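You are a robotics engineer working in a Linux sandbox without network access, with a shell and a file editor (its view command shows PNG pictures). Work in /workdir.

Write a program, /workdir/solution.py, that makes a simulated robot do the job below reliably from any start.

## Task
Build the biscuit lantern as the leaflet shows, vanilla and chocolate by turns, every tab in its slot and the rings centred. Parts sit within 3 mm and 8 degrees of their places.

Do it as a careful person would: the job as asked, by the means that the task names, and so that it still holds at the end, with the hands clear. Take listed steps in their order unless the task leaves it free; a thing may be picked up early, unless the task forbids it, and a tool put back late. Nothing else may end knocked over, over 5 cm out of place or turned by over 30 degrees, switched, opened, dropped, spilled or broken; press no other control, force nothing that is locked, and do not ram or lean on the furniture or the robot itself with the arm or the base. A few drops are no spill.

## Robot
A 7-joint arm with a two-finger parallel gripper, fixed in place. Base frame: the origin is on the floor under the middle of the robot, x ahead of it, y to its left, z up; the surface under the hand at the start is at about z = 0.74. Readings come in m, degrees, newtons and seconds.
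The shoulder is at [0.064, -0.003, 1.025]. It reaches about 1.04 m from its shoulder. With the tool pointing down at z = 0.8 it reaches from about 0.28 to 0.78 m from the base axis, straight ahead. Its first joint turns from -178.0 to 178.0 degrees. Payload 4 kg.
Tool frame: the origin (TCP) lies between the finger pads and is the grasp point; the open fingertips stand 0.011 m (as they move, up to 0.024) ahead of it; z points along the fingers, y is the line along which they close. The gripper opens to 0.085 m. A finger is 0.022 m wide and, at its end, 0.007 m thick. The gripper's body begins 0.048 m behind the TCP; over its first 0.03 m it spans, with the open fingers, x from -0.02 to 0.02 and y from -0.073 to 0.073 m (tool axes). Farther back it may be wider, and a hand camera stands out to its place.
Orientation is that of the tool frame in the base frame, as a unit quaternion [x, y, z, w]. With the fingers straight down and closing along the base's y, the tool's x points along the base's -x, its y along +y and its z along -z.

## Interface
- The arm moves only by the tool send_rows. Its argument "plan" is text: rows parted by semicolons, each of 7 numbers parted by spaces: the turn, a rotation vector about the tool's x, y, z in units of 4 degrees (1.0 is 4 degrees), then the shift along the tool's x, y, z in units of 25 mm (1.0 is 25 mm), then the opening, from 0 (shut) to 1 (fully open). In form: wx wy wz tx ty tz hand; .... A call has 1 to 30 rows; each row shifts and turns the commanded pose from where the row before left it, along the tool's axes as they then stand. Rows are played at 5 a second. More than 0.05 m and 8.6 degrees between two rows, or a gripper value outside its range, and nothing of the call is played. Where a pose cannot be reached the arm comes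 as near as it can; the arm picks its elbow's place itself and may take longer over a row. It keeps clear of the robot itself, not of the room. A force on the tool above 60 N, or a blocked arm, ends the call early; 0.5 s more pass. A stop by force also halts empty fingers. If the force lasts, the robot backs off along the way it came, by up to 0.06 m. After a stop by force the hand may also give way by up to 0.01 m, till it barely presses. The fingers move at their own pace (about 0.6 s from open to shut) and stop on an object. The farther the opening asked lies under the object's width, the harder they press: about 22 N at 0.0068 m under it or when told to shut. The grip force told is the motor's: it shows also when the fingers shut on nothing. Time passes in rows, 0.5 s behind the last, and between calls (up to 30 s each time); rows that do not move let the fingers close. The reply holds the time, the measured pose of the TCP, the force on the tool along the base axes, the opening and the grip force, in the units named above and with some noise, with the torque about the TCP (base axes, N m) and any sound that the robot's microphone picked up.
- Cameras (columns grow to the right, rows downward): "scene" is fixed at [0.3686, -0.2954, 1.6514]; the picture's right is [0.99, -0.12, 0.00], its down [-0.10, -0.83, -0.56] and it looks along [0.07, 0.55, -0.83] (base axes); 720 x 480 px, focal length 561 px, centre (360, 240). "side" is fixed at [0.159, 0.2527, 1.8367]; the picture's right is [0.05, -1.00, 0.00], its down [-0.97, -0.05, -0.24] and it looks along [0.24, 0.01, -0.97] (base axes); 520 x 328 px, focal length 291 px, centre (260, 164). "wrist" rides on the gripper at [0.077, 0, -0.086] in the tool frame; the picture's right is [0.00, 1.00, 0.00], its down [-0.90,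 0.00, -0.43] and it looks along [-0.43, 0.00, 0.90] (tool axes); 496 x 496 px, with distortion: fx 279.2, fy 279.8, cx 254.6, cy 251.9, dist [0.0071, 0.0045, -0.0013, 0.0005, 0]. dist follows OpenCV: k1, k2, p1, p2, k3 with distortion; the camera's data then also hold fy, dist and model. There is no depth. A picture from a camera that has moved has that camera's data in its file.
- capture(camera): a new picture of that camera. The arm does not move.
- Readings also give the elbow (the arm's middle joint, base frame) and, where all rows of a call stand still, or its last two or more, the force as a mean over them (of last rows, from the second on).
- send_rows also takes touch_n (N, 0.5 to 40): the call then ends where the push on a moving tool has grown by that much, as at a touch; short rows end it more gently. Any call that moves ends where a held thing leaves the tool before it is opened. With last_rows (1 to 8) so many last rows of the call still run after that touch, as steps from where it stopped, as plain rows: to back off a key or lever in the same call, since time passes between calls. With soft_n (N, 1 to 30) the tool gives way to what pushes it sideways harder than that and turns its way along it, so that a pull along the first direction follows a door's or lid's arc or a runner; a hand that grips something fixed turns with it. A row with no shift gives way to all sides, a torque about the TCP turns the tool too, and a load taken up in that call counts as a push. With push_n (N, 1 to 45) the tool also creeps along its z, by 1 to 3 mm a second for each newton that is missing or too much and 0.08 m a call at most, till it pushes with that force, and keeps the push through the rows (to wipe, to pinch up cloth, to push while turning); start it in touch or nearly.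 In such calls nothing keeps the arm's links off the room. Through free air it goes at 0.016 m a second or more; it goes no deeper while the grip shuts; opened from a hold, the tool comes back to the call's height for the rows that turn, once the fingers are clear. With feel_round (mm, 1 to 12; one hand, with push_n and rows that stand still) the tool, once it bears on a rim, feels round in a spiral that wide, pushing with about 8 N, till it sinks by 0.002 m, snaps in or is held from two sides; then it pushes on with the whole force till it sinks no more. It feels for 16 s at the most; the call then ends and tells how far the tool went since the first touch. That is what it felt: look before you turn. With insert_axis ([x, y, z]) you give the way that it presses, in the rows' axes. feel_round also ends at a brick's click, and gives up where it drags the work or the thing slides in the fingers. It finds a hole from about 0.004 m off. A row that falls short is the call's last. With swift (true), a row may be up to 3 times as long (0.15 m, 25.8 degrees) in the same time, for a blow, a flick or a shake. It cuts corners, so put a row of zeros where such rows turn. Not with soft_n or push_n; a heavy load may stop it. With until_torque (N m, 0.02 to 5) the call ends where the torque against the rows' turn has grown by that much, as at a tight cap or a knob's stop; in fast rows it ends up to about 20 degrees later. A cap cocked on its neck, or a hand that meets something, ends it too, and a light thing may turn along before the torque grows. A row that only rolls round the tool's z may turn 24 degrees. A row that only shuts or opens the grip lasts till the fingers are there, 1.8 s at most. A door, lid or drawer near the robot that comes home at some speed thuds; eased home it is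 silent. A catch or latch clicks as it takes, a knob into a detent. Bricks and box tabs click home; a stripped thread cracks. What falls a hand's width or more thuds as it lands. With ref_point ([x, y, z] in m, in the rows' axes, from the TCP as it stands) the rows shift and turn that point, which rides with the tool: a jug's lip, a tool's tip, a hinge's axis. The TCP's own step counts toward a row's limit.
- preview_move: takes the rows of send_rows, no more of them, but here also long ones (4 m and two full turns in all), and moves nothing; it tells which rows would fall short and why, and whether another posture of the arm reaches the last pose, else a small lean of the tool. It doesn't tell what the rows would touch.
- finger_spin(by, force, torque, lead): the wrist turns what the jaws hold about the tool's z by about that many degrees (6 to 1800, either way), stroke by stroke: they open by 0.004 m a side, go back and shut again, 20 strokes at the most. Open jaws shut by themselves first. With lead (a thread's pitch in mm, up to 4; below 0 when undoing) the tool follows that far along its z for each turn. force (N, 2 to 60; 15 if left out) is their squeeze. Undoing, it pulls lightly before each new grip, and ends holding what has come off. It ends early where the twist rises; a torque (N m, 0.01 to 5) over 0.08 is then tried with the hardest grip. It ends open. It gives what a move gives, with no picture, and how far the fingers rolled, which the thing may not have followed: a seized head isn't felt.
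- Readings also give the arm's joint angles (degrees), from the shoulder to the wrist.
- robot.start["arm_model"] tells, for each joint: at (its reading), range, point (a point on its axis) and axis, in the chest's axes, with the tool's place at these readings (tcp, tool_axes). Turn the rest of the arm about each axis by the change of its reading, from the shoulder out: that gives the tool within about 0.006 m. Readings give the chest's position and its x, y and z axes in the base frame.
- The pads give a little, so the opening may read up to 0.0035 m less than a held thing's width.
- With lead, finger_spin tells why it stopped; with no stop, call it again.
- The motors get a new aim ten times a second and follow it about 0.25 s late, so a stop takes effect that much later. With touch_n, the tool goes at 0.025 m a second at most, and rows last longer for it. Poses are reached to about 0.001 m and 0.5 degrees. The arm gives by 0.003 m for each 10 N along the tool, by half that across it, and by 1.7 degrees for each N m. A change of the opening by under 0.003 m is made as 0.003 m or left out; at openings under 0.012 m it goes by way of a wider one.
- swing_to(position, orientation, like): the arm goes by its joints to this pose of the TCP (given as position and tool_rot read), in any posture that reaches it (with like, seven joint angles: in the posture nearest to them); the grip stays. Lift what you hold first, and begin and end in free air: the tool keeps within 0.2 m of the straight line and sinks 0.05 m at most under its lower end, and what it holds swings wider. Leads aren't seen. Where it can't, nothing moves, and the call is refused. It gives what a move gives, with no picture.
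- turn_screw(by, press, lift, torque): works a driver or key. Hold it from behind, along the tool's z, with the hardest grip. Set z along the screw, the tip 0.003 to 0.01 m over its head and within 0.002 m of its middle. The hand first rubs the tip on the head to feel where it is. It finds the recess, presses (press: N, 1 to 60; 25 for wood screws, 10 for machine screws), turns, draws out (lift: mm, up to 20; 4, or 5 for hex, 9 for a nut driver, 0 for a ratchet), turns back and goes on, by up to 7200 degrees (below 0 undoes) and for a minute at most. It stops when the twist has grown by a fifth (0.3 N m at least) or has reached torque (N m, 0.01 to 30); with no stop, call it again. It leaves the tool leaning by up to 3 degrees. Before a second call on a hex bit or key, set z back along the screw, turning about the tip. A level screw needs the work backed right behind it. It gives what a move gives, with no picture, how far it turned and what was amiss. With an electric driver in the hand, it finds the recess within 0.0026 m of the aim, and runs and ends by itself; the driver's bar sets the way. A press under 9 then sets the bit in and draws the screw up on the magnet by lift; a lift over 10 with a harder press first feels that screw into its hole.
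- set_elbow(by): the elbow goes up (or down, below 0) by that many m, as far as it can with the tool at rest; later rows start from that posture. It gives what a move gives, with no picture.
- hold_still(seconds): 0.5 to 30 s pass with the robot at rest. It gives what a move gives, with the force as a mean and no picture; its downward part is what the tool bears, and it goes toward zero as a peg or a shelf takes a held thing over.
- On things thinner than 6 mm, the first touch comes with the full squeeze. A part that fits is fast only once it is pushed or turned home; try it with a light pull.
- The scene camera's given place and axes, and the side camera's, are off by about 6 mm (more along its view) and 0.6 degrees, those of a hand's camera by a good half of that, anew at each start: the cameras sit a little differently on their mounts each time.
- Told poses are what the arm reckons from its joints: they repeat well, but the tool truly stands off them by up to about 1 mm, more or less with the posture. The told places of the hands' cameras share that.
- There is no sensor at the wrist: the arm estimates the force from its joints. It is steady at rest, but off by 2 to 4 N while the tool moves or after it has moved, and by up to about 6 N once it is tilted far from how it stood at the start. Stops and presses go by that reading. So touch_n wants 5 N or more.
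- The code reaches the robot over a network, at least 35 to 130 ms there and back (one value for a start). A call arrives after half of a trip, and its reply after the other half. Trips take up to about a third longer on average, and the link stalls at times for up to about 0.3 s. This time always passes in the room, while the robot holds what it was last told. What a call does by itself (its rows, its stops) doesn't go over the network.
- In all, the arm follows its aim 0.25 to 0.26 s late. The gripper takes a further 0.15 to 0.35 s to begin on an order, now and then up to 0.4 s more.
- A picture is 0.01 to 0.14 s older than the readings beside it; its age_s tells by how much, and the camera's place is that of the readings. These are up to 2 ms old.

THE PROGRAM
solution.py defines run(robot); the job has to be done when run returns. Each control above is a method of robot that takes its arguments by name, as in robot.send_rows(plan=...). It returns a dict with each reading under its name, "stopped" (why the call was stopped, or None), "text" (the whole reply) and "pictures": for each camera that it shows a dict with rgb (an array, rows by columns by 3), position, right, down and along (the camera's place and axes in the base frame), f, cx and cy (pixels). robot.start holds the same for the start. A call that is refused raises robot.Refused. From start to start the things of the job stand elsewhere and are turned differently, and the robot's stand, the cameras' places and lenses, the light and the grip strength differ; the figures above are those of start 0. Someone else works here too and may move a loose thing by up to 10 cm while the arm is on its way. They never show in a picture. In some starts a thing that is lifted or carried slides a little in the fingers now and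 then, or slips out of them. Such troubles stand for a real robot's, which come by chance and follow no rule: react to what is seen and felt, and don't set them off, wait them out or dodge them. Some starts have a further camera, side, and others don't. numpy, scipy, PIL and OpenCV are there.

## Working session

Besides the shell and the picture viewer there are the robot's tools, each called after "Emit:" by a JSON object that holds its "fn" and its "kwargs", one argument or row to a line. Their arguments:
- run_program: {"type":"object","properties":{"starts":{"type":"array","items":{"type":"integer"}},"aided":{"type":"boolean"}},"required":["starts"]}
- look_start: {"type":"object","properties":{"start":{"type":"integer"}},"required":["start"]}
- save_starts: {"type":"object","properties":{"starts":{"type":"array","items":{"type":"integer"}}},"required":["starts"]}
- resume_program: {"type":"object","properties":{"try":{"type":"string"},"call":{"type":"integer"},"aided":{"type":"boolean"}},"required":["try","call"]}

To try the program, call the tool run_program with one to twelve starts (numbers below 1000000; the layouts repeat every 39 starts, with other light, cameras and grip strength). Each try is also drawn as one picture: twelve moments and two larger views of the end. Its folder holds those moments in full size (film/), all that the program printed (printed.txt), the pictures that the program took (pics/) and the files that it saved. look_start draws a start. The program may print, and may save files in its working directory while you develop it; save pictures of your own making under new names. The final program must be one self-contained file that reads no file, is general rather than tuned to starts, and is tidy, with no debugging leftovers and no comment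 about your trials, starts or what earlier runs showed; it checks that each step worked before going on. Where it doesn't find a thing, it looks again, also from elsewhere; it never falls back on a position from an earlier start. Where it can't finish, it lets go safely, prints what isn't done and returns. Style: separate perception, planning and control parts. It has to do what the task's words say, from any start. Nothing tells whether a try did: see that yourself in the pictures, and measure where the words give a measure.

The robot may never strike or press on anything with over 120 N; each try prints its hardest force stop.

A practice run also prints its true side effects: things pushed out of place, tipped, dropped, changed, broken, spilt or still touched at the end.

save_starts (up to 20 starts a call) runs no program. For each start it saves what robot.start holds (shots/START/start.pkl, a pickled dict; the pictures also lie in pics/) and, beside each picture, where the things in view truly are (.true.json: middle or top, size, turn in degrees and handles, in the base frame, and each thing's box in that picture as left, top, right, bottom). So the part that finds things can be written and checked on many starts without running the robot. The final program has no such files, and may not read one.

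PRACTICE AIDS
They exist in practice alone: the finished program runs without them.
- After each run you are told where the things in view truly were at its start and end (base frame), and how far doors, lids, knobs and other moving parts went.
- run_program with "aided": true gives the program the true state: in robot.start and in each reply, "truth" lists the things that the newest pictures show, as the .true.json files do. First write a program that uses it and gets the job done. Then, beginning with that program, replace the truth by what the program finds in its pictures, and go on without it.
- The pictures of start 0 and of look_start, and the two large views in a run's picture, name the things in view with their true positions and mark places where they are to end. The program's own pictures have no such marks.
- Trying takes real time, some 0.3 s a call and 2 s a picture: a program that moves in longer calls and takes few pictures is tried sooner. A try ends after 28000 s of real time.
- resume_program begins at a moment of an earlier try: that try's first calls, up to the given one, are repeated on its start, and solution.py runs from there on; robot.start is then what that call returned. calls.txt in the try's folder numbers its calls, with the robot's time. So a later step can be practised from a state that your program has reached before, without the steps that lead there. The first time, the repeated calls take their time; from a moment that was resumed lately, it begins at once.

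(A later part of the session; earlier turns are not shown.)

```bash
cd /workdir && cat src/e*.py
```

```text
# ======================================================================================================================
# Perception: finding things
# ======================================================================================================================

SURE = 0.65
LIKELY = 0.5
ROBOT_RADIUS = 0.17
DENT = 0.3 * MM


class Thing:
    """A thing of some kind, its pose where that is known, and other spots at which it may be."""

    def __init__(self, kind, pose=None):
        self.kind = kind
        self.shape = kind.shape
        self.pose = pose
        self.leads = []

    @property
    def middle(self):
        return carry(self.pose, self.shape.middle)

    @property
    def foot(self):
        return carry(self.pose, self.shape.corners)[:, 2].min()

    def lose(self, spot):
        """Forgets the pose; the thing is likeliest to be near this spot."""
        self.pose = None
        self.leads.insert(0, np.array(spot))


class Evidence:
    """Where some views show a kind's colours that no known thing accounts for."""

    def __init__(self, kind, views, known):
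        self.kind = kind
        self.views = views
        self.maps = []
        for view in views:
            free = np.ones(view.rgb.shape[:2], np.float32)
            for thing in known:
                if thing.shape.colour:
                    coloured = view.tinted(thing.kind.colours) if thing.kind is not LEAFLET else 1
                    free *= 1 - coloured * cv2.dilate(view.silhouette(thing.shape, thing.pose), np.ones((7, 7)))
            for shape, pose in view.hand():
                free *= 1 - cv2.dilate(view.silhouette(shape, pose), np.ones((9, 9)))
            free[[0, -1]] = free[:, [0, -1]] = 0
            self.maps.append({colour: np.dstack([view.colours[colour] * free, free]) for colour in kind.colours})

    def share(self, colour, points):
        """For groups of points (last but one axis), the share that falls on the colour, over all views."""
        total = np.zeros(points.shape[:-2] + (2,))
        for view, maps in zip(self.views, self.maps):
            back = inverse(view.pose)
            ahead = carry(back, points[..., 0, :])
            near = (ahead[..., 2] > 0.03) & view.shows(view.pixels(ahead), -150)
            if near.any():
                total[near] += sample(maps[colour], view.pixels(carry(back, points[near]))).mean(-2)
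        return total[..., 0] / (total[..., 1] + 0.15 * len(self.views) ** 0.7)

    def score(self, poses):
        """How well the kind lies on its colours at each of these poses."""
        poses = np.asarray(poses)
        shares = [self.share(colour, np.einsum("nij,mj->nmi", poses[:, :3, :3], points) + poses[:, None, :3, 3])
                  for colour, points in self.kind.probes]
        return np.average(shares, 0, [len(points) for _, points in self.kind.probes])

    def seeds(self, colour, radius, levels, around, within):
        """The likeliest spots for a patch of this colour and size, near a point and at these heights."""
        cell = max(3 * MM, radius / 12)
        steps = np.arange(-within, within, cell)
        grid = np.stack(np.meshgrid(steps, steps, indexing="ij"), -1) + around[:2]
        size = int(radius / cell) | 1
        found = []
        for z in levels:
            spots = np.dstack([grid, np.full(grid.shape[:2], z)])
            share = self.share(colour, spots[:, :, None]) ** 2
            share = cv2.GaussianBlur(share, (0, 0), size / 2) - cv2.GaussianBlur(share, (0, 0), size * 1.2)
            peaks = (share == cv2.dilate(share, np.ones((2 * size + 1,) * 2))) & (share > 0.01)
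            peaks &= (np.hypot(*np.meshgrid(steps, steps)) < within) & (np.linalg.norm(grid, axis=2) > ROBOT_RADIUS)
            found += zip(share[peaks], spots[peaks])
        seeds = []
        for _, spot in sorted(found, key=lambda peak: -peak[0]):
            if all(np.linalg.norm(spot - seed) > radius for seed in seeds):
                seeds.append(spot)
        return seeds[:5]

    def swarm(self, seed, rest, floors, rng):
        """The best pose near the seed: resting in one way on one of the floors, or, with no rest given, in any way."""
        shape, count = self.kind.shape, 1500 if rest is None else 300
        middles = seed + rng.normal(0, shape.radius * 0.4, (count, 3))
        if rest is None:
            axes = Rotation.random(count, rng).as_matrix()
            freedom = np.ones(6)
        else:
            axes = Rotation.from_euler("z", rng.uniform(0, 2 * np.pi, (count, 1))).as_matrix() @ rest[:3, :3]
            middles[:, 2] = rng.choice(floors, count) - ((shape.corners - shape.middle) @ rest[2, :3]).min()
            freedom = np.array([1, 1, 0, 0, 0, 1.0])
        poses = np.tile(np.eye(4), (count, 1, 1))
        for step in np.geomspace(0.2, 0.015, 7):
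            poses[:, :3, :3], poses[:, :3, 3] = axes, middles - axes @ shape.middle
            scores = self.score(poses)
            best = np.argsort(-scores)[np.arange(count) % (count // 12)]
            change = rng.normal(0, step, (count, 6)) * freedom
            change[:count // 12] = 0
            axes = Rotation.from_rotvec(change[:, 3:] * 1.5).as_matrix() @ axes[best]
            middles = middles[best] + change[:, :3] * shape.radius
        return scores.max(), poses[scores.argmax()]

    def confidence(self, pose, fit):
        return float(fit.support ** 0.6 * (fit.outline * self.score([pose])[0]) ** 0.2)


def spread(across, up, tilt, yaw):
    """How unsure a pose is, in mm and degrees."""
    return np.array([across * MM, across * MM, up * MM, tilt, tilt, yaw])


class Scene:
    """What is known about the table and the things on it."""

    def __init__(self):
        self.table = 0.74
        self.rng = np.random.default_rng(1)
        self.things = []
        self.base, self.plate, self.rack, self.holder, self.leaflet = map(self.add, (BASE, PLATE, RACK, HOLDER, LEAFLET))
        self.sockets = [self.add(SOCKET) for _ in RACK_PLACES]
        self.racked = [self.add(kind) for kind, _ in RACK_PLACES]
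        self.parts = self.racked + [self.add(kind) for kind in [ROOF, FINIAL, CANDLE, *RINGS]]
        self.lantern = [self.base, self.plate]

    def add(self, kind):
        self.things.append(Thing(kind))
        return self.things[-1]

    def known(self, *but):
        return [thing for thing in self.things if thing.pose is not None and thing not in but]

    def loose(self, kind=None):
        return [part for part in self.parts if part not in self.lantern and kind in (None, part.kind)]

    def blockers(self, view, *but):
        return view.hand() + [(thing.shape, thing.pose) for thing in self.known(*but) if thing is not self.leaflet]

    def floors(self, around, within):
        """The levels on which a thing may lie near a point."""
        tops = [thing.pose[2, 3] for thing in self.lantern if thing.kind in (BASE, ROOF) and thing.pose is not None
                and np.linalg.norm((thing.pose[:3, 3] - around)[:2]) < within + 0.07]
        return [self.table, self.table + TRAY_HEIGHT] + tops

    def gaps(self, points, *but):
        """How far each point is from the known things, up to 30 mm."""
        gaps = np.full(len(points), 30 * MM)
        for thing in self.known(*but):
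            near = ((points - thing.middle) ** 2).sum(1) < (thing.shape.radius + 30 * MM + thing.kind.berth) ** 2
            if near.any():
                gap = thing.shape.gap(carry(inverse(thing.pose), points[near])) - thing.kind.berth
                gaps[near] = np.minimum(gaps[near], gap)
        return gaps

    # One thing

    def fit(self, thing, pose, views, unsure, reaches):
        """The thing's pose near the given one that agrees best with the views' edges, and that fit."""
        pivot = shift(*thing.shape.middle)
        blockers = [self.blockers(view, thing) for view in views]

        def posed(values):
            return nudged(pose @ pivot, values) @ inverse(pivot)

        fit = align(lambda values: [(view, thing.shape, posed(values), blocked) for view, blocked in zip(views, blockers)],
                    unsure, reaches)
        return posed(fit.values), fit

    def rested(self, thing, pose):
        """The pose set flat on the floor or in the stand that it nearly rests on, or None where there is none."""
        up = max((pose[:3, :3] @ rest[2, :3] for rest in thing.kind.rests), key=lambda up: up[2])
        pivot = shift(*thing.shape.middle)
        level = nudged(pose @ pivot, np.r_[0, 0, 0, turn_of(turn_onto(up, UP))]) @ inverse(pivot)
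        foot = carry(level, thing.shape.corners)[:, 2].min()
        stands = [stand.pose[2, 3] - level[2, 3] for stand in self.sockets + [self.holder]
                  if stand.pose is not None and distance(stand.pose, level) < 10 * MM and tilt_of(level) < 1]
        drop = min(stands or [floor - foot for floor in self.floors(level[:3, 3], 0)], key=abs)
        return raised(level, drop) if angle_between(up, UP) < 10 and (stands or abs(drop) < 5 * MM) else None

    def refine(self, thing, pose, views):
        """The fit of a thing at rest near this pose, or a free fit where that agrees better with the views."""
        free = self.fit(thing, pose, views, spread(6, 4, 10, 12), (8, 5, 3, 2, 2))
        starts = [(self.rested(thing, pose), 4, (8, 5, 3, 2)), (self.rested(thing, free[0]), 2, (4, 2, 2))]
        fits = [self.fit(thing, start, views, spread(across, 0.3, 0.01, 8), reaches)
                for start, across, reaches in starts if start is not None]
        flat = max(fits, key=lambda fit: fit[1].support + fit[1].key, default=free)
        return flat if flat[1].support + flat[1].key > free[1].support + free[1].key - 0.16 else free

    def search(self, thing, views, around, within, fallen=False):
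        """Places where the views may show the thing: a list of (confidence, pose), the best first."""
        evidence = Evidence(thing.kind, views, self.known(thing))
        floors = self.floors(around, within) if fallen else [self.table + TRAY_HEIGHT, self.table]
        levels = [floor + rise for floor in floors for rise in {5 * MM, np.clip(thing.shape.middle[2], 5 * MM, 35 * MM)}]
        rests = thing.kind.rests + thing.kind.leans + [None] * 3 * fallen
        found = []
        for seed in evidence.seeds(thing.shape.colour, thing.shape.radius, levels, around, within):
            guesses = [evidence.swarm(seed, rest, floors, self.rng) for rest in rests]
            guesses.sort(key=lambda guess: -guess[0])
            fits = [self.refine(thing, pose, views) for score, pose in guesses[:4] if score > max(0.2, guesses[0][0] - 0.25)]
            found += sorted(((evidence.confidence(*fit), fit[0]) for fit in fits), key=lambda lead: -lead[0])[:1]
        return sorted(found, key=lambda lead: -lead[0])

    def track(self, thing, views):
        """Brings a loose thing's pose up to date from close views. Tells whether the last of them shows it."""
        pose, _ = self.refine(thing, thing.pose, views)
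        _, fit = self.fit(thing, pose, views[-1:], spread(0.5, 0.5, 0.5, 0.5), (2,))
        shown = fit.support > 0.45 and Evidence(thing.kind, views[-1:], self.known(thing)).confidence(pose, fit) > LIKELY - 0.07
        if shown:
            thing.pose = nearest_alike(thing.kind, pose, thing.pose)
        return shown

    def find(self, thing, views, around, within, fallen=False, least=LIKELY - 0.07):
        """Searches the views for a thing and keeps the likeliest places. Tells whether there is any."""
        poses = [pose for confidence, pose in self.search(thing, views, around, within, fallen) if confidence > least]
        if poses:
            thing.pose, thing.leads = poses[0], [pose[:3, 3] for pose in poses[1:3]]
        return bool(poses)

    # Groups of things

    def fit_group(self, things, views, unsure, reaches, held=()):
        """The common move that lays some things on the views' edges, and that fit."""
        pivot = frame(things[0].pose[:3, 3])
        blockers = {(view, thing): self.blockers(view, thing) + [(shape, view.tool @ pose) for shape, pose in held]
                    for view in views for thing in things}

        def move(values):
            return nudged(pivot, values) @ inverse(pivot)

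        fit = align(lambda values: [(view, thing.shape, move(values) @ thing.pose, blocked)
                                    for (view, thing), blocked in blockers.items()], unsure, reaches)
        return move(fit.values), fit

    def move_lantern(self, move):
        for thing in self.lantern:
            thing.pose = move @ thing.pose

    def find_base(self, views, around, within):
        """Finds the base, wherever it was before, and moves what stands on it along."""
        evidence = Evidence(BASE, views, [])
        height = self.table + BASE_ABOVE_TABLE
        old = [thing.pose for thing in self.lantern]
        for thing in self.lantern:
            thing.pose = None
        found = []
        for seed in evidence.seeds("chocolate", BASE.shape.radius, [height], around, within):
            guess = evidence.swarm(seed, np.eye(4), [height + BASE.shape.corners[:, 2].min()], self.rng)[1]
            pose, fit = self.fit(self.base, guess, views, spread(8, 6, 0.01, 12), (10, 7, 5, 3, 2))
            found.append((evidence.confidence(pose, fit), pose))
        confidence, pose = max(found, key=lambda lead: lead[0], default=(0, None))
        for thing, before in zip(self.lantern, old):
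            thing.pose = before
        if confidence < LIKELY - 0.07:
            return False
        if old[0] is None:
            self.base.pose = self.plate.pose = pose
        else:
            self.move_lantern(nearest_alike(BASE, pose, old[0]) @ inverse(old[0]))
        return True

    def calibrate(self, camera, views, height_known):
        """Finds where the hand's camera truly sits, and the base with it, from views of the base."""
        told, pose = camera.correction, self.base.pose
        if not height_known:
            pose = raised(pose, self.table + BASE_ABOVE_TABLE - pose[2, 3])

        def subjects(values):
            camera.correction = told @ nudged(np.eye(4), values[:6])
            return [(view, BASE.shape, nudged(pose, values[6:]), self.blockers(view, self.base)) for view in views]

        fit = align(subjects, np.r_[spread(4, 6, 0.5, 0.5), spread(8, 3 if height_known else 0.3, 0.01, 5)], (10, 6, 4, 3, 2, 2))
        self.base.pose = self.plate.pose = subjects(fit.values)[0][2]
        self.table = self.base.pose[2, 3] - BASE_ABOVE_TABLE
        return fit.support > 0.6

    def find_rack(self, views):
        """Finds the rack by its windows' panes, and notes which of its sockets hold a part."""
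        evidence = Evidence(RACK, views, self.lantern)
        guesses = [] if self.rack.pose is None else [self.rack.pose]
        for kind in WINDOWS.values():
            for seed in evidence.seeds(kind.shape.patches[0][0], 15 * MM, [self.table + 60 * MM], self.base.middle, 0.6):
                guesses += [shift(seed[0], seed[1], self.table + place[2, 3]) @ turn(z=yaw) @ inverse(place)
                            for yaw in range(0, 360, 3) for other, place in RACK_PLACES if other is kind]
        if not guesses:
            return False
        guess = guesses[np.argmax(evidence.score(guesses))]
        fit = align(lambda values: [(view, kind.shape, nudged(guess, values) @ place, view.hand())
                                    for view in views for kind, place in RACK_PLACES], spread(8, 0.2, 0.01, 4), (8, 5, 3, 2))
        if fit.support < 0.45:
            return False
        self.rack.pose = nudged(guess, fit.values)
        self.holder.pose = self.rack.pose @ HOLDER_PLACE
        for socket, part, (_, place) in zip(self.sockets, self.racked, RACK_PLACES):
            socket.pose = self.rack.pose @ place
            if part not in self.lantern:
                part.pose = socket.pose
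        return True

    def find_leaflet(self, views):
        """Finds the leaflet, which stands behind the base and faces the front."""
        evidence = Evidence(LEAFLET, views, [])
        behind = frame(np.r_[self.base.pose[:2, 3], self.table], self.rack.pose[:3, :3])
        guesses = [behind @ shift(x, y) @ turn(z=yaw) for x in np.arange(-0.2, 0.2, 0.015)
                   for y in np.arange(0.1, 0.4, 0.015) for yaw in (-10, -5, 0, 5, 10)]
        rims = [evidence.score([guess @ shift(*step) for guess in guesses]) for step in ((0, -0.03), (0.03, 0), (-0.03, 0))]
        guess = guesses[np.argmax(evidence.score(guesses) - 0.15 * np.mean(rims, 0))]
        self.leaflet.pose = self.fit(self.leaflet, guess, views, spread(15, 0.1, 0.01, 5), (25, 15, 8, 4))[0]

    def follow(self, seat, views, held=()):
        """Brings a seat's pose up to date from views of its landmarks. Tells whether they show these."""
        move, fit = self.fit_group(seat.landmarks, views, spread(1.5, 1, 0.05, 0.7), (5, 3, 2, 2), held)
        if fit.support < 0.55:
            wide = self.fit_group(seat.landmarks, views, spread(8, 1, 0.05, 5), (20, 12, 7, 4, 2, 2), held)
            move, fit = wide if wide[1].support > fit.support + 0.15 else (move, fit)
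        if fit.support > 0.4 and seat.host in self.lantern:
            self.move_lantern(move)
        elif fit.support > 0.4:
            seat.host.pose = move @ seat.host.pose
        return fit.support > 0.4

    def seated(self, part, seat, views):
        """Measures a part that should be in its seat. Tells whether it is there, within the task's bounds."""
        pivot = shift(*part.shape.middle)
        pose, fit = self.fit(part, seat.pose, views, spread(2, 0.3, 0.01, 3), (6, 4, 2, 2))
        free = self.fit(part, seat.pose, views, spread(2, 2, 4, 4), (8, 5, 3, 2, 2))
        if free[1].support + free[1].key > fit.support + fit.key + 0.16:
            pose, fit = free
        error = difference(pose @ pivot, seat.pose @ pivot)
        is_round = len(part.kind.alike) > 6
        angle = np.linalg.norm(error[3:5] if is_round else error[3:])
        there = fit.support > 0.45 and np.linalg.norm(error[:2]) < 2 * MM and abs(error[2]) < 2.5 * MM and angle < 6
        part.pose = frame(np.r_[pose[:2, 3], seat.pose[2, 3]], seat.pose[:3, :3]) if there and is_round else pose
        if fit.support <= 0.45:
            part.lose(seat.pose[:3, 3])
        return there

    # A part in the hand

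    def fit_held(self, thing, in_hand, width, view):
        """The pose of a held part in the tool's axes, and that fit. The pads dent it; it can slide and turn between them."""
        blockers = self.blockers(view, thing)

        def fit_in_hand(posed, unsure, reaches):
            return align(lambda values: [(view, thing.shape, view.tool @ posed(values), blockers)], unsure, reaches)

        def refined(start):
            def dented(values):
                return nudged(np.eye(4), values) @ np.diag([1, 1 - (DENT + values[6]) / width, 1, 1]) @ start

            fit = fit_in_hand(dented, (1.5 * MM, 0.6 * MM, 1.5 * MM, 0.7, 1.5, 0.7, 0.6 * MM), (5, 3, 2, 2))
            return nudged(np.eye(4), fit.values) @ start, dented(fit.values), fit

        def slide(along, down, twist):
            return shift(along, 0, down) @ turn(y=twist)

        def slid(start, reaches):
            fit = fit_in_hand(lambda values: slide(*(start + values)) @ shown, (4 * MM, 4 * MM, 6), reaches)
            return fit.key + fit.support / 2, slide(*(start + fit.values))

        pose, shown, fit = refined(in_hand)
        merit, _ = slid(np.zeros(3), (3, 2))
        if merit < 1.27:
            starts = self.rng.normal(0, (4 * MM, 6 * MM, 9), (40, 3))
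            better, change = max((slid(start, (14, 8, 4, 2)) for start in starts), key=lambda found: found[0])
            if better > merit + 0.08:
                pose, _, fit = refined(change @ pose)
        return pose, fit


def nearest_alike(kind, pose, other):
    """Of the poses in which a thing looks the same, the one that is turned least from `other`."""
    return max((pose @ alike for alike in kind.alike), key=lambda same: np.trace(same[:3, :3].T @ other[:3, :3]))
```

```bash
cd /workdir && cat src/f*.py src/g*.py
```

```text
# ======================================================================================================================
# Planning
# ======================================================================================================================

NEVER = float("inf")
HOVER = 42 * MM


def backed(tool, length):
    return tool @ shift(z=-length)


def pointing_down(position, yaw, tilt=0.0):
    """The tool at this position with its fingers down and its camera looking towards `yaw`."""
    return frame(position) @ turn(z=yaw) @ turn(y=180 - tilt)


def cheapest(options, bound, rest):
    """The option with the least bound + rest, and that sum. The rest, which is never negative, is slow to reckon."""
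    best, least = None, NEVER
    for cost, option in sorted(((bound(option), option) for option in options), key=lambda pair: pair[0]):
        if cost >= least:
            break
        cost += rest(option)
        if cost < least:
            best, least = option, cost
    return best, least


class Kinematics:
    """The arm's postures. The elbow stands above the line from shoulder to wrist, unless it must shun the robot's mast."""

    EASY = np.array([[-150, 150], [-90, 90], [-15, 15], [36, 128], [-70, 70], [28, 100], [-125, 125]])
    LIMIT = np.array([[-172, 172], [-115, 115], [-65, 65], [14, 142], [-125, 125], [10, 113], [-163, 163]])
    MAST = np.array([-0.105, 0.175])

    def __init__(self, start):
        model = start["arm_model"]
        points = np.array(model["point"])
        shoulder = np.r_[points[0, :2], points[1, 2]]
        self.upper, self.fore, self.hand = np.linalg.norm(np.diff([shoulder, points[3], points[5], model["tcp"]], axis=0), axis=1)
        self.shoulder = shoulder + start["chest position"]

    def elbow(self, reach):
        """The pan and lift (radians) that put the elbow within the forearm's length of the wrist, clear of the mast."""
        along = (reach @ reach + self.upper ** 2 - self.fore ** 2) / (2 * self.upper)
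        for pan in np.arctan2(reach[1], reach[0]) - np.radians(np.arange(0, 90, 2)):
            ahead = reach[0] * np.cos(pan) + reach[1] * np.sin(pan)
            lift = np.arctan2(ahead, reach[2]) - np.arccos(min(along / np.hypot(ahead, reach[2]), 1))
            joint = self.upper * np.sin(lift) * np.array([np.cos(pan), np.sin(pan)])
            if pan < 1 or np.linalg.norm(np.linspace(joint, reach[:2], 7) - self.MAST, axis=1).min() > 0.13 and pan < 1.52:
                break
        return pan, lift

    def posture(self, tool):
        reach = tool[:3, 3] - self.hand * tool[:3, 2] - self.shoulder
        pan, lift = np.degrees(self.elbow(reach))
        upper = turn(z=pan) @ turn(y=lift)
        fore = unit(reach @ upper[:3, :3] - self.upper * UP)
        swivel, bend = -bearing(fore), angle_between(fore, UP)
        wrist = (upper @ turn(z=-swivel) @ turn(y=bend))[:3, :3].T @ tool[:3, :3]
        return np.array([pan, lift, swivel, bend, -bearing(wrist[:, 2]), angle_between(wrist[:, 2], UP), bearing(wrist[2])])

    def tool(self, angles):
        upper = frame(self.shoulder) @ turn(z=angles[0]) @ turn(y=angles[1]) @ shift(z=self.upper) @ turn(z=-angles[2])
        fore = upper @ turn(y=angles[3]) @ shift(z=self.fore) @ turn(z=-angles[4])
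        return fore @ turn(y=angles[5]) @ shift(z=self.hand) @ turn(z=180 - angles[6])

    def strain(self, *tools):
        """How near the worst of these poses takes the joints to their limits: 0 when all are at ease."""
        angles = np.array([self.posture(tool) for tool in tools])
        excess = ((angles[..., None] - self.EASY) / (self.LIMIT - self.EASY)).max(-1).clip(0).max(0)
        return NEVER if excess.max() > 1 else 3 * float(excess @ excess)

    def around(self, azimuth, radius, height):
        return np.r_[(self.shoulder + radius * heading(azimuth))[:2], height]

    def azimuth(self, point):
        return bearing(point - self.shoulder)


class Seat:
    """Where a part is to go: a pose on a host, and the things by which the camera finds that pose."""

    def __init__(self, kind, host, local, landmarks=()):
        self.kind = kind
        self.host = host
        self.local = local
        self.landmarks = [host, *landmarks]
        self.part = None

    @property
    def pose(self):
        return self.host.pose @ self.local


class Move:
    """A way to take a part to a seat: the grip, and which of the part's like turns it is taken and set down in."""

    def __init__(self, part, seat, grip, taken, set_down, cost):
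        self.part = part
        self.seat = seat
        self.grip = grip
        self.taken = taken
        self.set_down = set_down
        self.cost = cost

    @property
    def pick(self):
        return self.part.pose @ self.taken @ self.grip.tool

    @property
    def goal(self):
        return self.seat.pose @ self.set_down


class Planner:
    """Chooses grips, routes and viewpoints that the arm can reach and that keep the hand clear of the known things."""

    def __init__(self, scene, kinematics, eye):
        self.scene = scene
        self.kinematics = kinematics
        self.eye = eye

    def room(self, points, floor, *but):
        return min(self.scene.gaps(points, *but).min(), points[:, 2].min() - floor)

    def crowding(self, tool, opening, floor, part, least=0.8 * MM):
        """The cost of the hand's nearness to other things, at this pose and on the straight way there."""
        points = hand_points(opening)
        room = self.room(carry(tool, points), floor, part)
        if room > least:
            above = [self.room(carry(backed(tool, length), points[::3]), floor, part) for length in (HOVER / 2, HOVER)]
            room = min(room, *above)
        return NEVER if room < least else 4 * max(0.0, 1 - room / (6 * MM)) ** 2 + max(0.0, 1 - room / (15 * MM))

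    def hidden(self, tool, points, *but):
        """The share of the points that the known things hide from the hand's camera."""
        eye, hidden = carry(tool, self.eye), np.zeros(len(points), bool)
        for thing in self.scene.known(*but):
            if np.linalg.norm(thing.middle - points[0]) < thing.shape.radius + 0.1:
                back = inverse(thing.pose)
                hidden |= thing.shape.hides(carry(back, eye), carry(back, points))
        return hidden.mean()

    # Grips

    def take(self, part, grip, failed):
        """The best like turn in which to take the part with this grip, and its cost."""
        floor = np.clip(part.foot - 0.5 * MM, self.scene.table, self.scene.table + TRAY_HEIGHT)

        def tool(alike):
            return part.pose @ alike @ grip.tool

        def bound(alike):
            pose = tool(alike)
            lean = 180 - tilt_of(pose)
            again = sum(4 * abs(pose[:3, 1] @ other[:3, 1]) ** 8 * (pose[:3, 2] @ other[:3, 2]) ** 8 for other in failed)
            return NEVER if lean > 62 else lean / 50 + again + self.kinematics.strain(pose, backed(pose, HOVER), raised(pose, HOVER))

        return cheapest(part.kind.alike, bound, lambda alike: self.crowding(tool(alike), grip.approach_opening, floor, part))

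    def set_down(self, part, seat, held, opening, least=0.8 * MM):
        """The best like turn in which to seat the part, with the tool at `held` in the part's axes, and its cost."""
        rise = self.entry(part, seat.pose)

        def bound(alike):
            pose = seat.pose @ alike @ held
            return (180 - tilt_of(pose)) / 25 + self.kinematics.strain(pose, backed(pose, HOVER), raised(pose, rise))

        def rest(alike):
            pose = seat.pose @ alike @ held
            cost = self.crowding(pose, opening, self.scene.table, part, least)
            lift = part.kind.depth + 3 * MM
            points = carry(raised(seat.pose, lift), part.shape.corners)
            return cost if cost == NEVER else cost + 3 * self.hidden(raised(pose, lift), points, part)

        return cheapest(part.kind.alike, bound, rest)

    def move(self, part, seat, failed=()):
        """The best way to take the part straight to the seat, or None. `failed` lists tool poses that did not work."""
        best = None
        for grip in sorted(part.kind.grips, key=lambda grip: grip.cost + (180 - tilt_of(grip.tool)) / 25):
            limit = NEVER if best is None else best.cost
            if grip.cost + (180 - tilt_of(grip.tool)) / 25 >= limit:
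                break
            taken, cost = self.take(part, grip, failed)
            if grip.cost + cost < limit:
                set_down, more = self.set_down(part, seat, grip.tool, grip.release_opening)
                if grip.cost + cost + more < limit:
                    best = Move(part, seat, grip, taken, set_down, grip.cost + cost + more)
        return best

    def detour(self, part, seat, failed):
        """The best move of the part to an empty socket from which another grip takes it to the seat, or None."""
        scene, lying, moves = self.scene, part.pose, []
        stands = [scene.holder] if part.kind is FINIAL else scene.sockets if part in scene.racked else []
        for stand in stands:
            if all(other.pose is None or distance(other.pose, stand.pose) > 20 * MM for other in scene.parts):
                for yaw in (0, 45, 90, 135) if part.kind is FINIAL else (0,):
                    first = self.move(part, Seat(part.kind, stand, turn(z=yaw)), failed)
                    if first:
                        part.pose = first.goal
                        second = self.move(part, seat)
                        part.pose = lying
                        moves += [(first.cost + second.cost, first)] if second else []
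        return min(moves, key=lambda pair: pair[0], default=(0, None))[1]

    def entry(self, part, goal):
        """How far above its goal a part is clear of everything, so that it can come straight down from there."""
        points = carry(goal, part.shape.skin[::3])
        rises = np.arange(part.kind.depth + 25 * MM, 0.14, 5 * MM)
        return next((rise for rise in rises if self.scene.gaps(points + rise * UP, part).min() > 14 * MM), rises[-1])

    # Routes

    def perch(self, tool, height):
        """A pose that far above the given one, drawn in and leaning where the arm would not reach otherwise."""
        outward = heading(self.kinematics.azimuth(tool[:3, 3]))
        poses = [nudged(tool, np.r_[height * UP - pull * outward, lean * np.cross(outward, UP)])
                 for pull, lean in ((0, 0), (0.01, 6), (0.02, 12), (0.04, 18), (0.08, 24))]
        return next((pose for pose in poses if self.kinematics.strain(pose) < 5), None)

    def free(self, start, end, points, but):
        """Whether a swing between two postures keeps the points (tool axes) clear, and high over what is not known."""
        ends = [self.kinematics.tool(angles) for angles in (start, end)]
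        count = int(max(distance(*ends) / (12 * MM), np.abs(end - start).max() / 4)) + 2
        rooms = [self.scene.gaps(carry(tool, points), *but).min() for tool in ends]
        lows = [carry(tool, points)[:, 2].min() for tool in ends]
        for share in np.linspace(0, 1, count)[1:-1]:
            tool = self.kinematics.tool(start + share * (end - start))
            moved = carry(tool, points)
            gone = np.array([distance(tool, other) for other in ends])
            if moved[:, 2].min() < min(self.scene.table + 0.09, *(lows + 0.3 * gone - 3 * MM)):
                return False
            if self.scene.gaps(moved, *but).min() < min(16 * MM, *(np.minimum(rooms, 0.7 * np.array(rooms)) + 0.08 * gone - MM)):
                return False
        return True

    def route(self, angles, goal, opening, load=None, in_hand=None):
        """The poses through which to swing to the goal, as low as is clear; None if there is no way."""
        points = hand_points(round(opening, 3))[::5]
        if load:
            points = np.vstack([points, carry(in_hand, load.shape.skin[::4])])
        heights = (0, 0.03, 0.06, 0.09, 0.13, 0.18, 0.24)
        ups = [(h, self.perch(self.kinematics.tool(angles), h)) for h in heights[1:]]
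        downs = [(h, self.perch(goal, h)) for h in heights[1:]]
        ups = [(0, None, angles)] + [(h + 0.05, pose, self.kinematics.posture(pose)) for h, pose in ups if pose is not None]
        end = self.kinematics.posture(goal)
        downs = [(0, None, end)] + [(h + 0.05, pose, self.kinematics.posture(pose)) for h, pose in downs if pose is not None]
        free = functools.cache(lambda a, b: a == b or self.free(np.array(a), np.array(b), points, [load]))
        for up, down in sorted(itertools.product(ups, downs), key=lambda pair: pair[0][0] + pair[1][0]):
            first, second, third, last = map(tuple, (angles, up[2], down[2], end))
            if free(first, second) and free(third, last) and free(second, third):
                return [pose for pose in (up[1], down[1], goal) if pose is not None]
        return None

    # Viewpoints

    def open_air(self, tool, opening):
        room = self.room(carry(tool, hand_points(round(opening, 3))[::4]), self.scene.table + 0.04)
        return NEVER if room < 15 * MM else 2 * max(0.0, 1 - room / (30 * MM))

    def fan(self, azimuth, spread_):
        """High poses from which the camera sees the table on both sides of this azimuth, going there and back."""
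        azimuths = np.unique(np.clip(azimuth + np.arange(-spread_, spread_ + 1, 27), -120, 92))
        stops = [(a, a + 90) for a in azimuths - 4] + [(a, a - 90) for a in azimuths[::-1] + 4]
        return [pointing_down(self.kinematics.around(a, 0.52, self.scene.table + 0.32), yaw) for a, yaw in stops]

    def viewpoints(self, target, depth, tilts, angles, opening, *but):
        """One pose for each tilt from which the camera sees the target, each from another side."""
        chosen = []
        for tilt in tilts:
            def bound(tool):
                sight = unit(carry(tool, self.eye) - target)
                alike = sum(5 * np.exp(-(angle_between(sight, carry(other, self.eye) - target) / 22) ** 2)
                            + 2 * np.exp(-(angle_between(tool[:3, 0], other[:3, 0]) / 60) ** 2) for other in chosen)
                return self.kinematics.strain(tool) + alike + np.abs(self.kinematics.posture(tool) - angles).max() / 150

            options = [pointing_down(target, yaw, tilt) @ shift(-30 * MM, 0, -depth - more)
                       for yaw in range(0, 360, 20) for more in (0, 0.05, 0.1)]
            tool, _ = cheapest(options, lambda tool: bound(tool) + 25 * np.linalg.norm(tool[:3, 3] - target),
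                               lambda tool: self.open_air(tool, opening) + 4 * self.hidden(tool, target[None], *but))
            if tool is not None:
                chosen.append(tool)
                angles = self.kinematics.posture(tool)
        return chosen

    def lookout(self, pick, opening):
        """A pose behind and beside a grip from which to look at the part before coming near."""
        options = [(pick @ shift(ahead, aside, -back), 40 * abs(back - 0.09) + 20 * abs(abs(aside) - 0.045) + 20 * abs(ahead))
                   for back in (0.06, 0.09, 0.12) for aside in (-0.045, 0.045, -0.02, 0.02, 0) for ahead in (0, 0.03, -0.03)]
        best, _ = cheapest(options, lambda option: option[1] + self.kinematics.strain(option[0]) / 2,
                           lambda option: self.open_air(option[0], opening))
        return backed(pick, HOVER) if best is None else best[0]


# ======================================================================================================================
# Control
# ======================================================================================================================

class Mishap(Exception):
    """A step did not work; another attempt may."""


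class Arm:
    """The robot's controls in terms of poses. `aim` is the commanded pose, from which rows count."""

    ROW_SHIFT = 25 * MM
    ROW_TURN = 4.0
    TOUCH = 6.0
    BITE = 1.15 * MM
    LIGHT = (2.0, 7.0)

    def __init__(self, robot):
        self.robot = robot
        self.camera = Camera()
        self._read(robot.start)
        self.aim = self.pose
        self.asked = min(self.opening, FULL_OPENING)

    def _read(self, reply):
        self.pose = frame(reply["position"], Rotation.from_quat(reply["tool_rot"]).as_matrix())
        self.angles = np.array(reply["joint angles"], float)
        self.opening = reply["grip_width"]
        self.squeeze = reply["grasp_force"]
        self.stopped = reply["stopped"]

    def _rows(self, goal, step, turn_step=5.0):
        change = difference(goal, self.aim)
        count = int(max(np.linalg.norm(change[:3]) / step, np.linalg.norm(change[3:]) / turn_step)) + 1
        rows = []
        for _ in range(count):
            back = self.aim[:3, :3].T / count
            rows.append(np.r_[back @ change[3:] / self.ROW_TURN, back @ change[:3] / self.ROW_SHIFT])
            self.aim = nudged(self.aim, change / count)
        return rows

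    def _send(self, rows, **options):
        """Plays rows, and tells whether they ran to their end."""
        for first in range(0, len(rows), 30):
            plan = "; ".join(" ".join(f"{value:.5f}" for value in (*row, self.asked / FULL_OPENING))
                             for row in rows[first:first + 30])
            self._read(self.robot.send_rows(plan=plan, **options))
            if self.stopped:
                break
        self._check_aim()
        return not self.stopped

    def _check_aim(self):
        off = difference(self.pose, self.aim)
        if self.stopped or np.linalg.norm(off[:3]) > 2.5 * MM or np.linalg.norm(off[3:]) > 1.5:
            self.aim = self.pose

    def swing(self, goal, posture):
        """Goes to the goal by the joints. Tells whether it arrived."""
        try:
            self._read(self.robot.swing_to(position=goal[:3, 3].tolist(), like=posture.tolist(),
                                           orientation=Rotation.from_matrix(goal[:3, :3]).as_quat().tolist()))
        except self.robot.Refused:
            return False
        self.aim = goal
        self._check_aim()
        return not self.stopped

    def line(self, goal, step=15 * MM):
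        """Goes straight to the goal. Tells whether it arrived."""
        return self._send(self._rows(goal, step) + [np.zeros(6)])

    def feel(self, goal, slow, touch=TOUCH):
        """Goes straight to the goal, slowly over the last stretch, and stops at a touch. Tells whether it arrived."""
        way = difference(goal, self.aim)
        length = np.linalg.norm(way[:3])
        rows = self._rows(nudged(self.aim, way * (1 - slow / length)), 4.5 * MM) if length > slow + 2 * MM else []
        return self._send(rows + self._rows(goal, 1.6 * MM), touch_n=touch)

    def settle(self, goal, gauge, tolerance, aside):
        """Brings the tool to the goal so that the pose `gauge`, which it has there, is met within the tolerances.

        The motors ignore very small steps, so each correction is made on the way back from a short swerve `aside`.
        """
        held = inverse(goal) @ gauge
        self.line(goal)
        for _ in range(6):
            error = gauge[:3, 3] - (self.pose @ held)[:3, 3]
            if self.stopped or np.linalg.norm(error @ gauge[:3, :2] / tolerance) < 1:
                break
            self.aim = frame(self.aim[:3, 3] + 0.4 * (self.pose[:3, 3] - self.aim[:3, 3]), self.aim[:3, :3])
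            target = frame(self.pose[:3, 3] + error, self.aim[:3, :3])
            self._send(self._rows(shift(*aside) @ target, 0.02) + self._rows(target, 0.02) + [np.zeros(6)])
        return not self.stopped

    def grip(self, opening):
        self.asked = opening
        self._send([np.zeros(6)])

    def pinch(self, width, wide):
        """Takes a soft thing of about this width lightly enough not to dent it. Tells whether the pads press.

        The jaws make no small steps, so each try starts from the opening `wide`.
        """
        opening = width * 1.025 - self.BITE
        for _ in range(12):
            self.grip(opening)
            if self.LIGHT[0] <= self.squeeze <= self.LIGHT[1] or opening < width - 6 * MM:
                break
            opening = opening + 0.4 * MM if self.squeeze > self.LIGHT[1] else min(opening - 0.2 * MM, self.opening - self.BITE)
            opening = max(opening, 4 * MM)
            self.grip(wide)
        return self.squeeze >= self.LIGHT[0]

    def look(self):
        return View(self.robot.capture(camera="wrist")["pictures"]["wrist"], self.camera, self.pose, self.opening)

    def overviews(self):
        """New pictures from the fixed cameras."""
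        names = [name for name in self.robot.start["pictures"] if name != "wrist"]
        return [View(self.robot.capture(camera=name)["pictures"][name]) for name in names]
```

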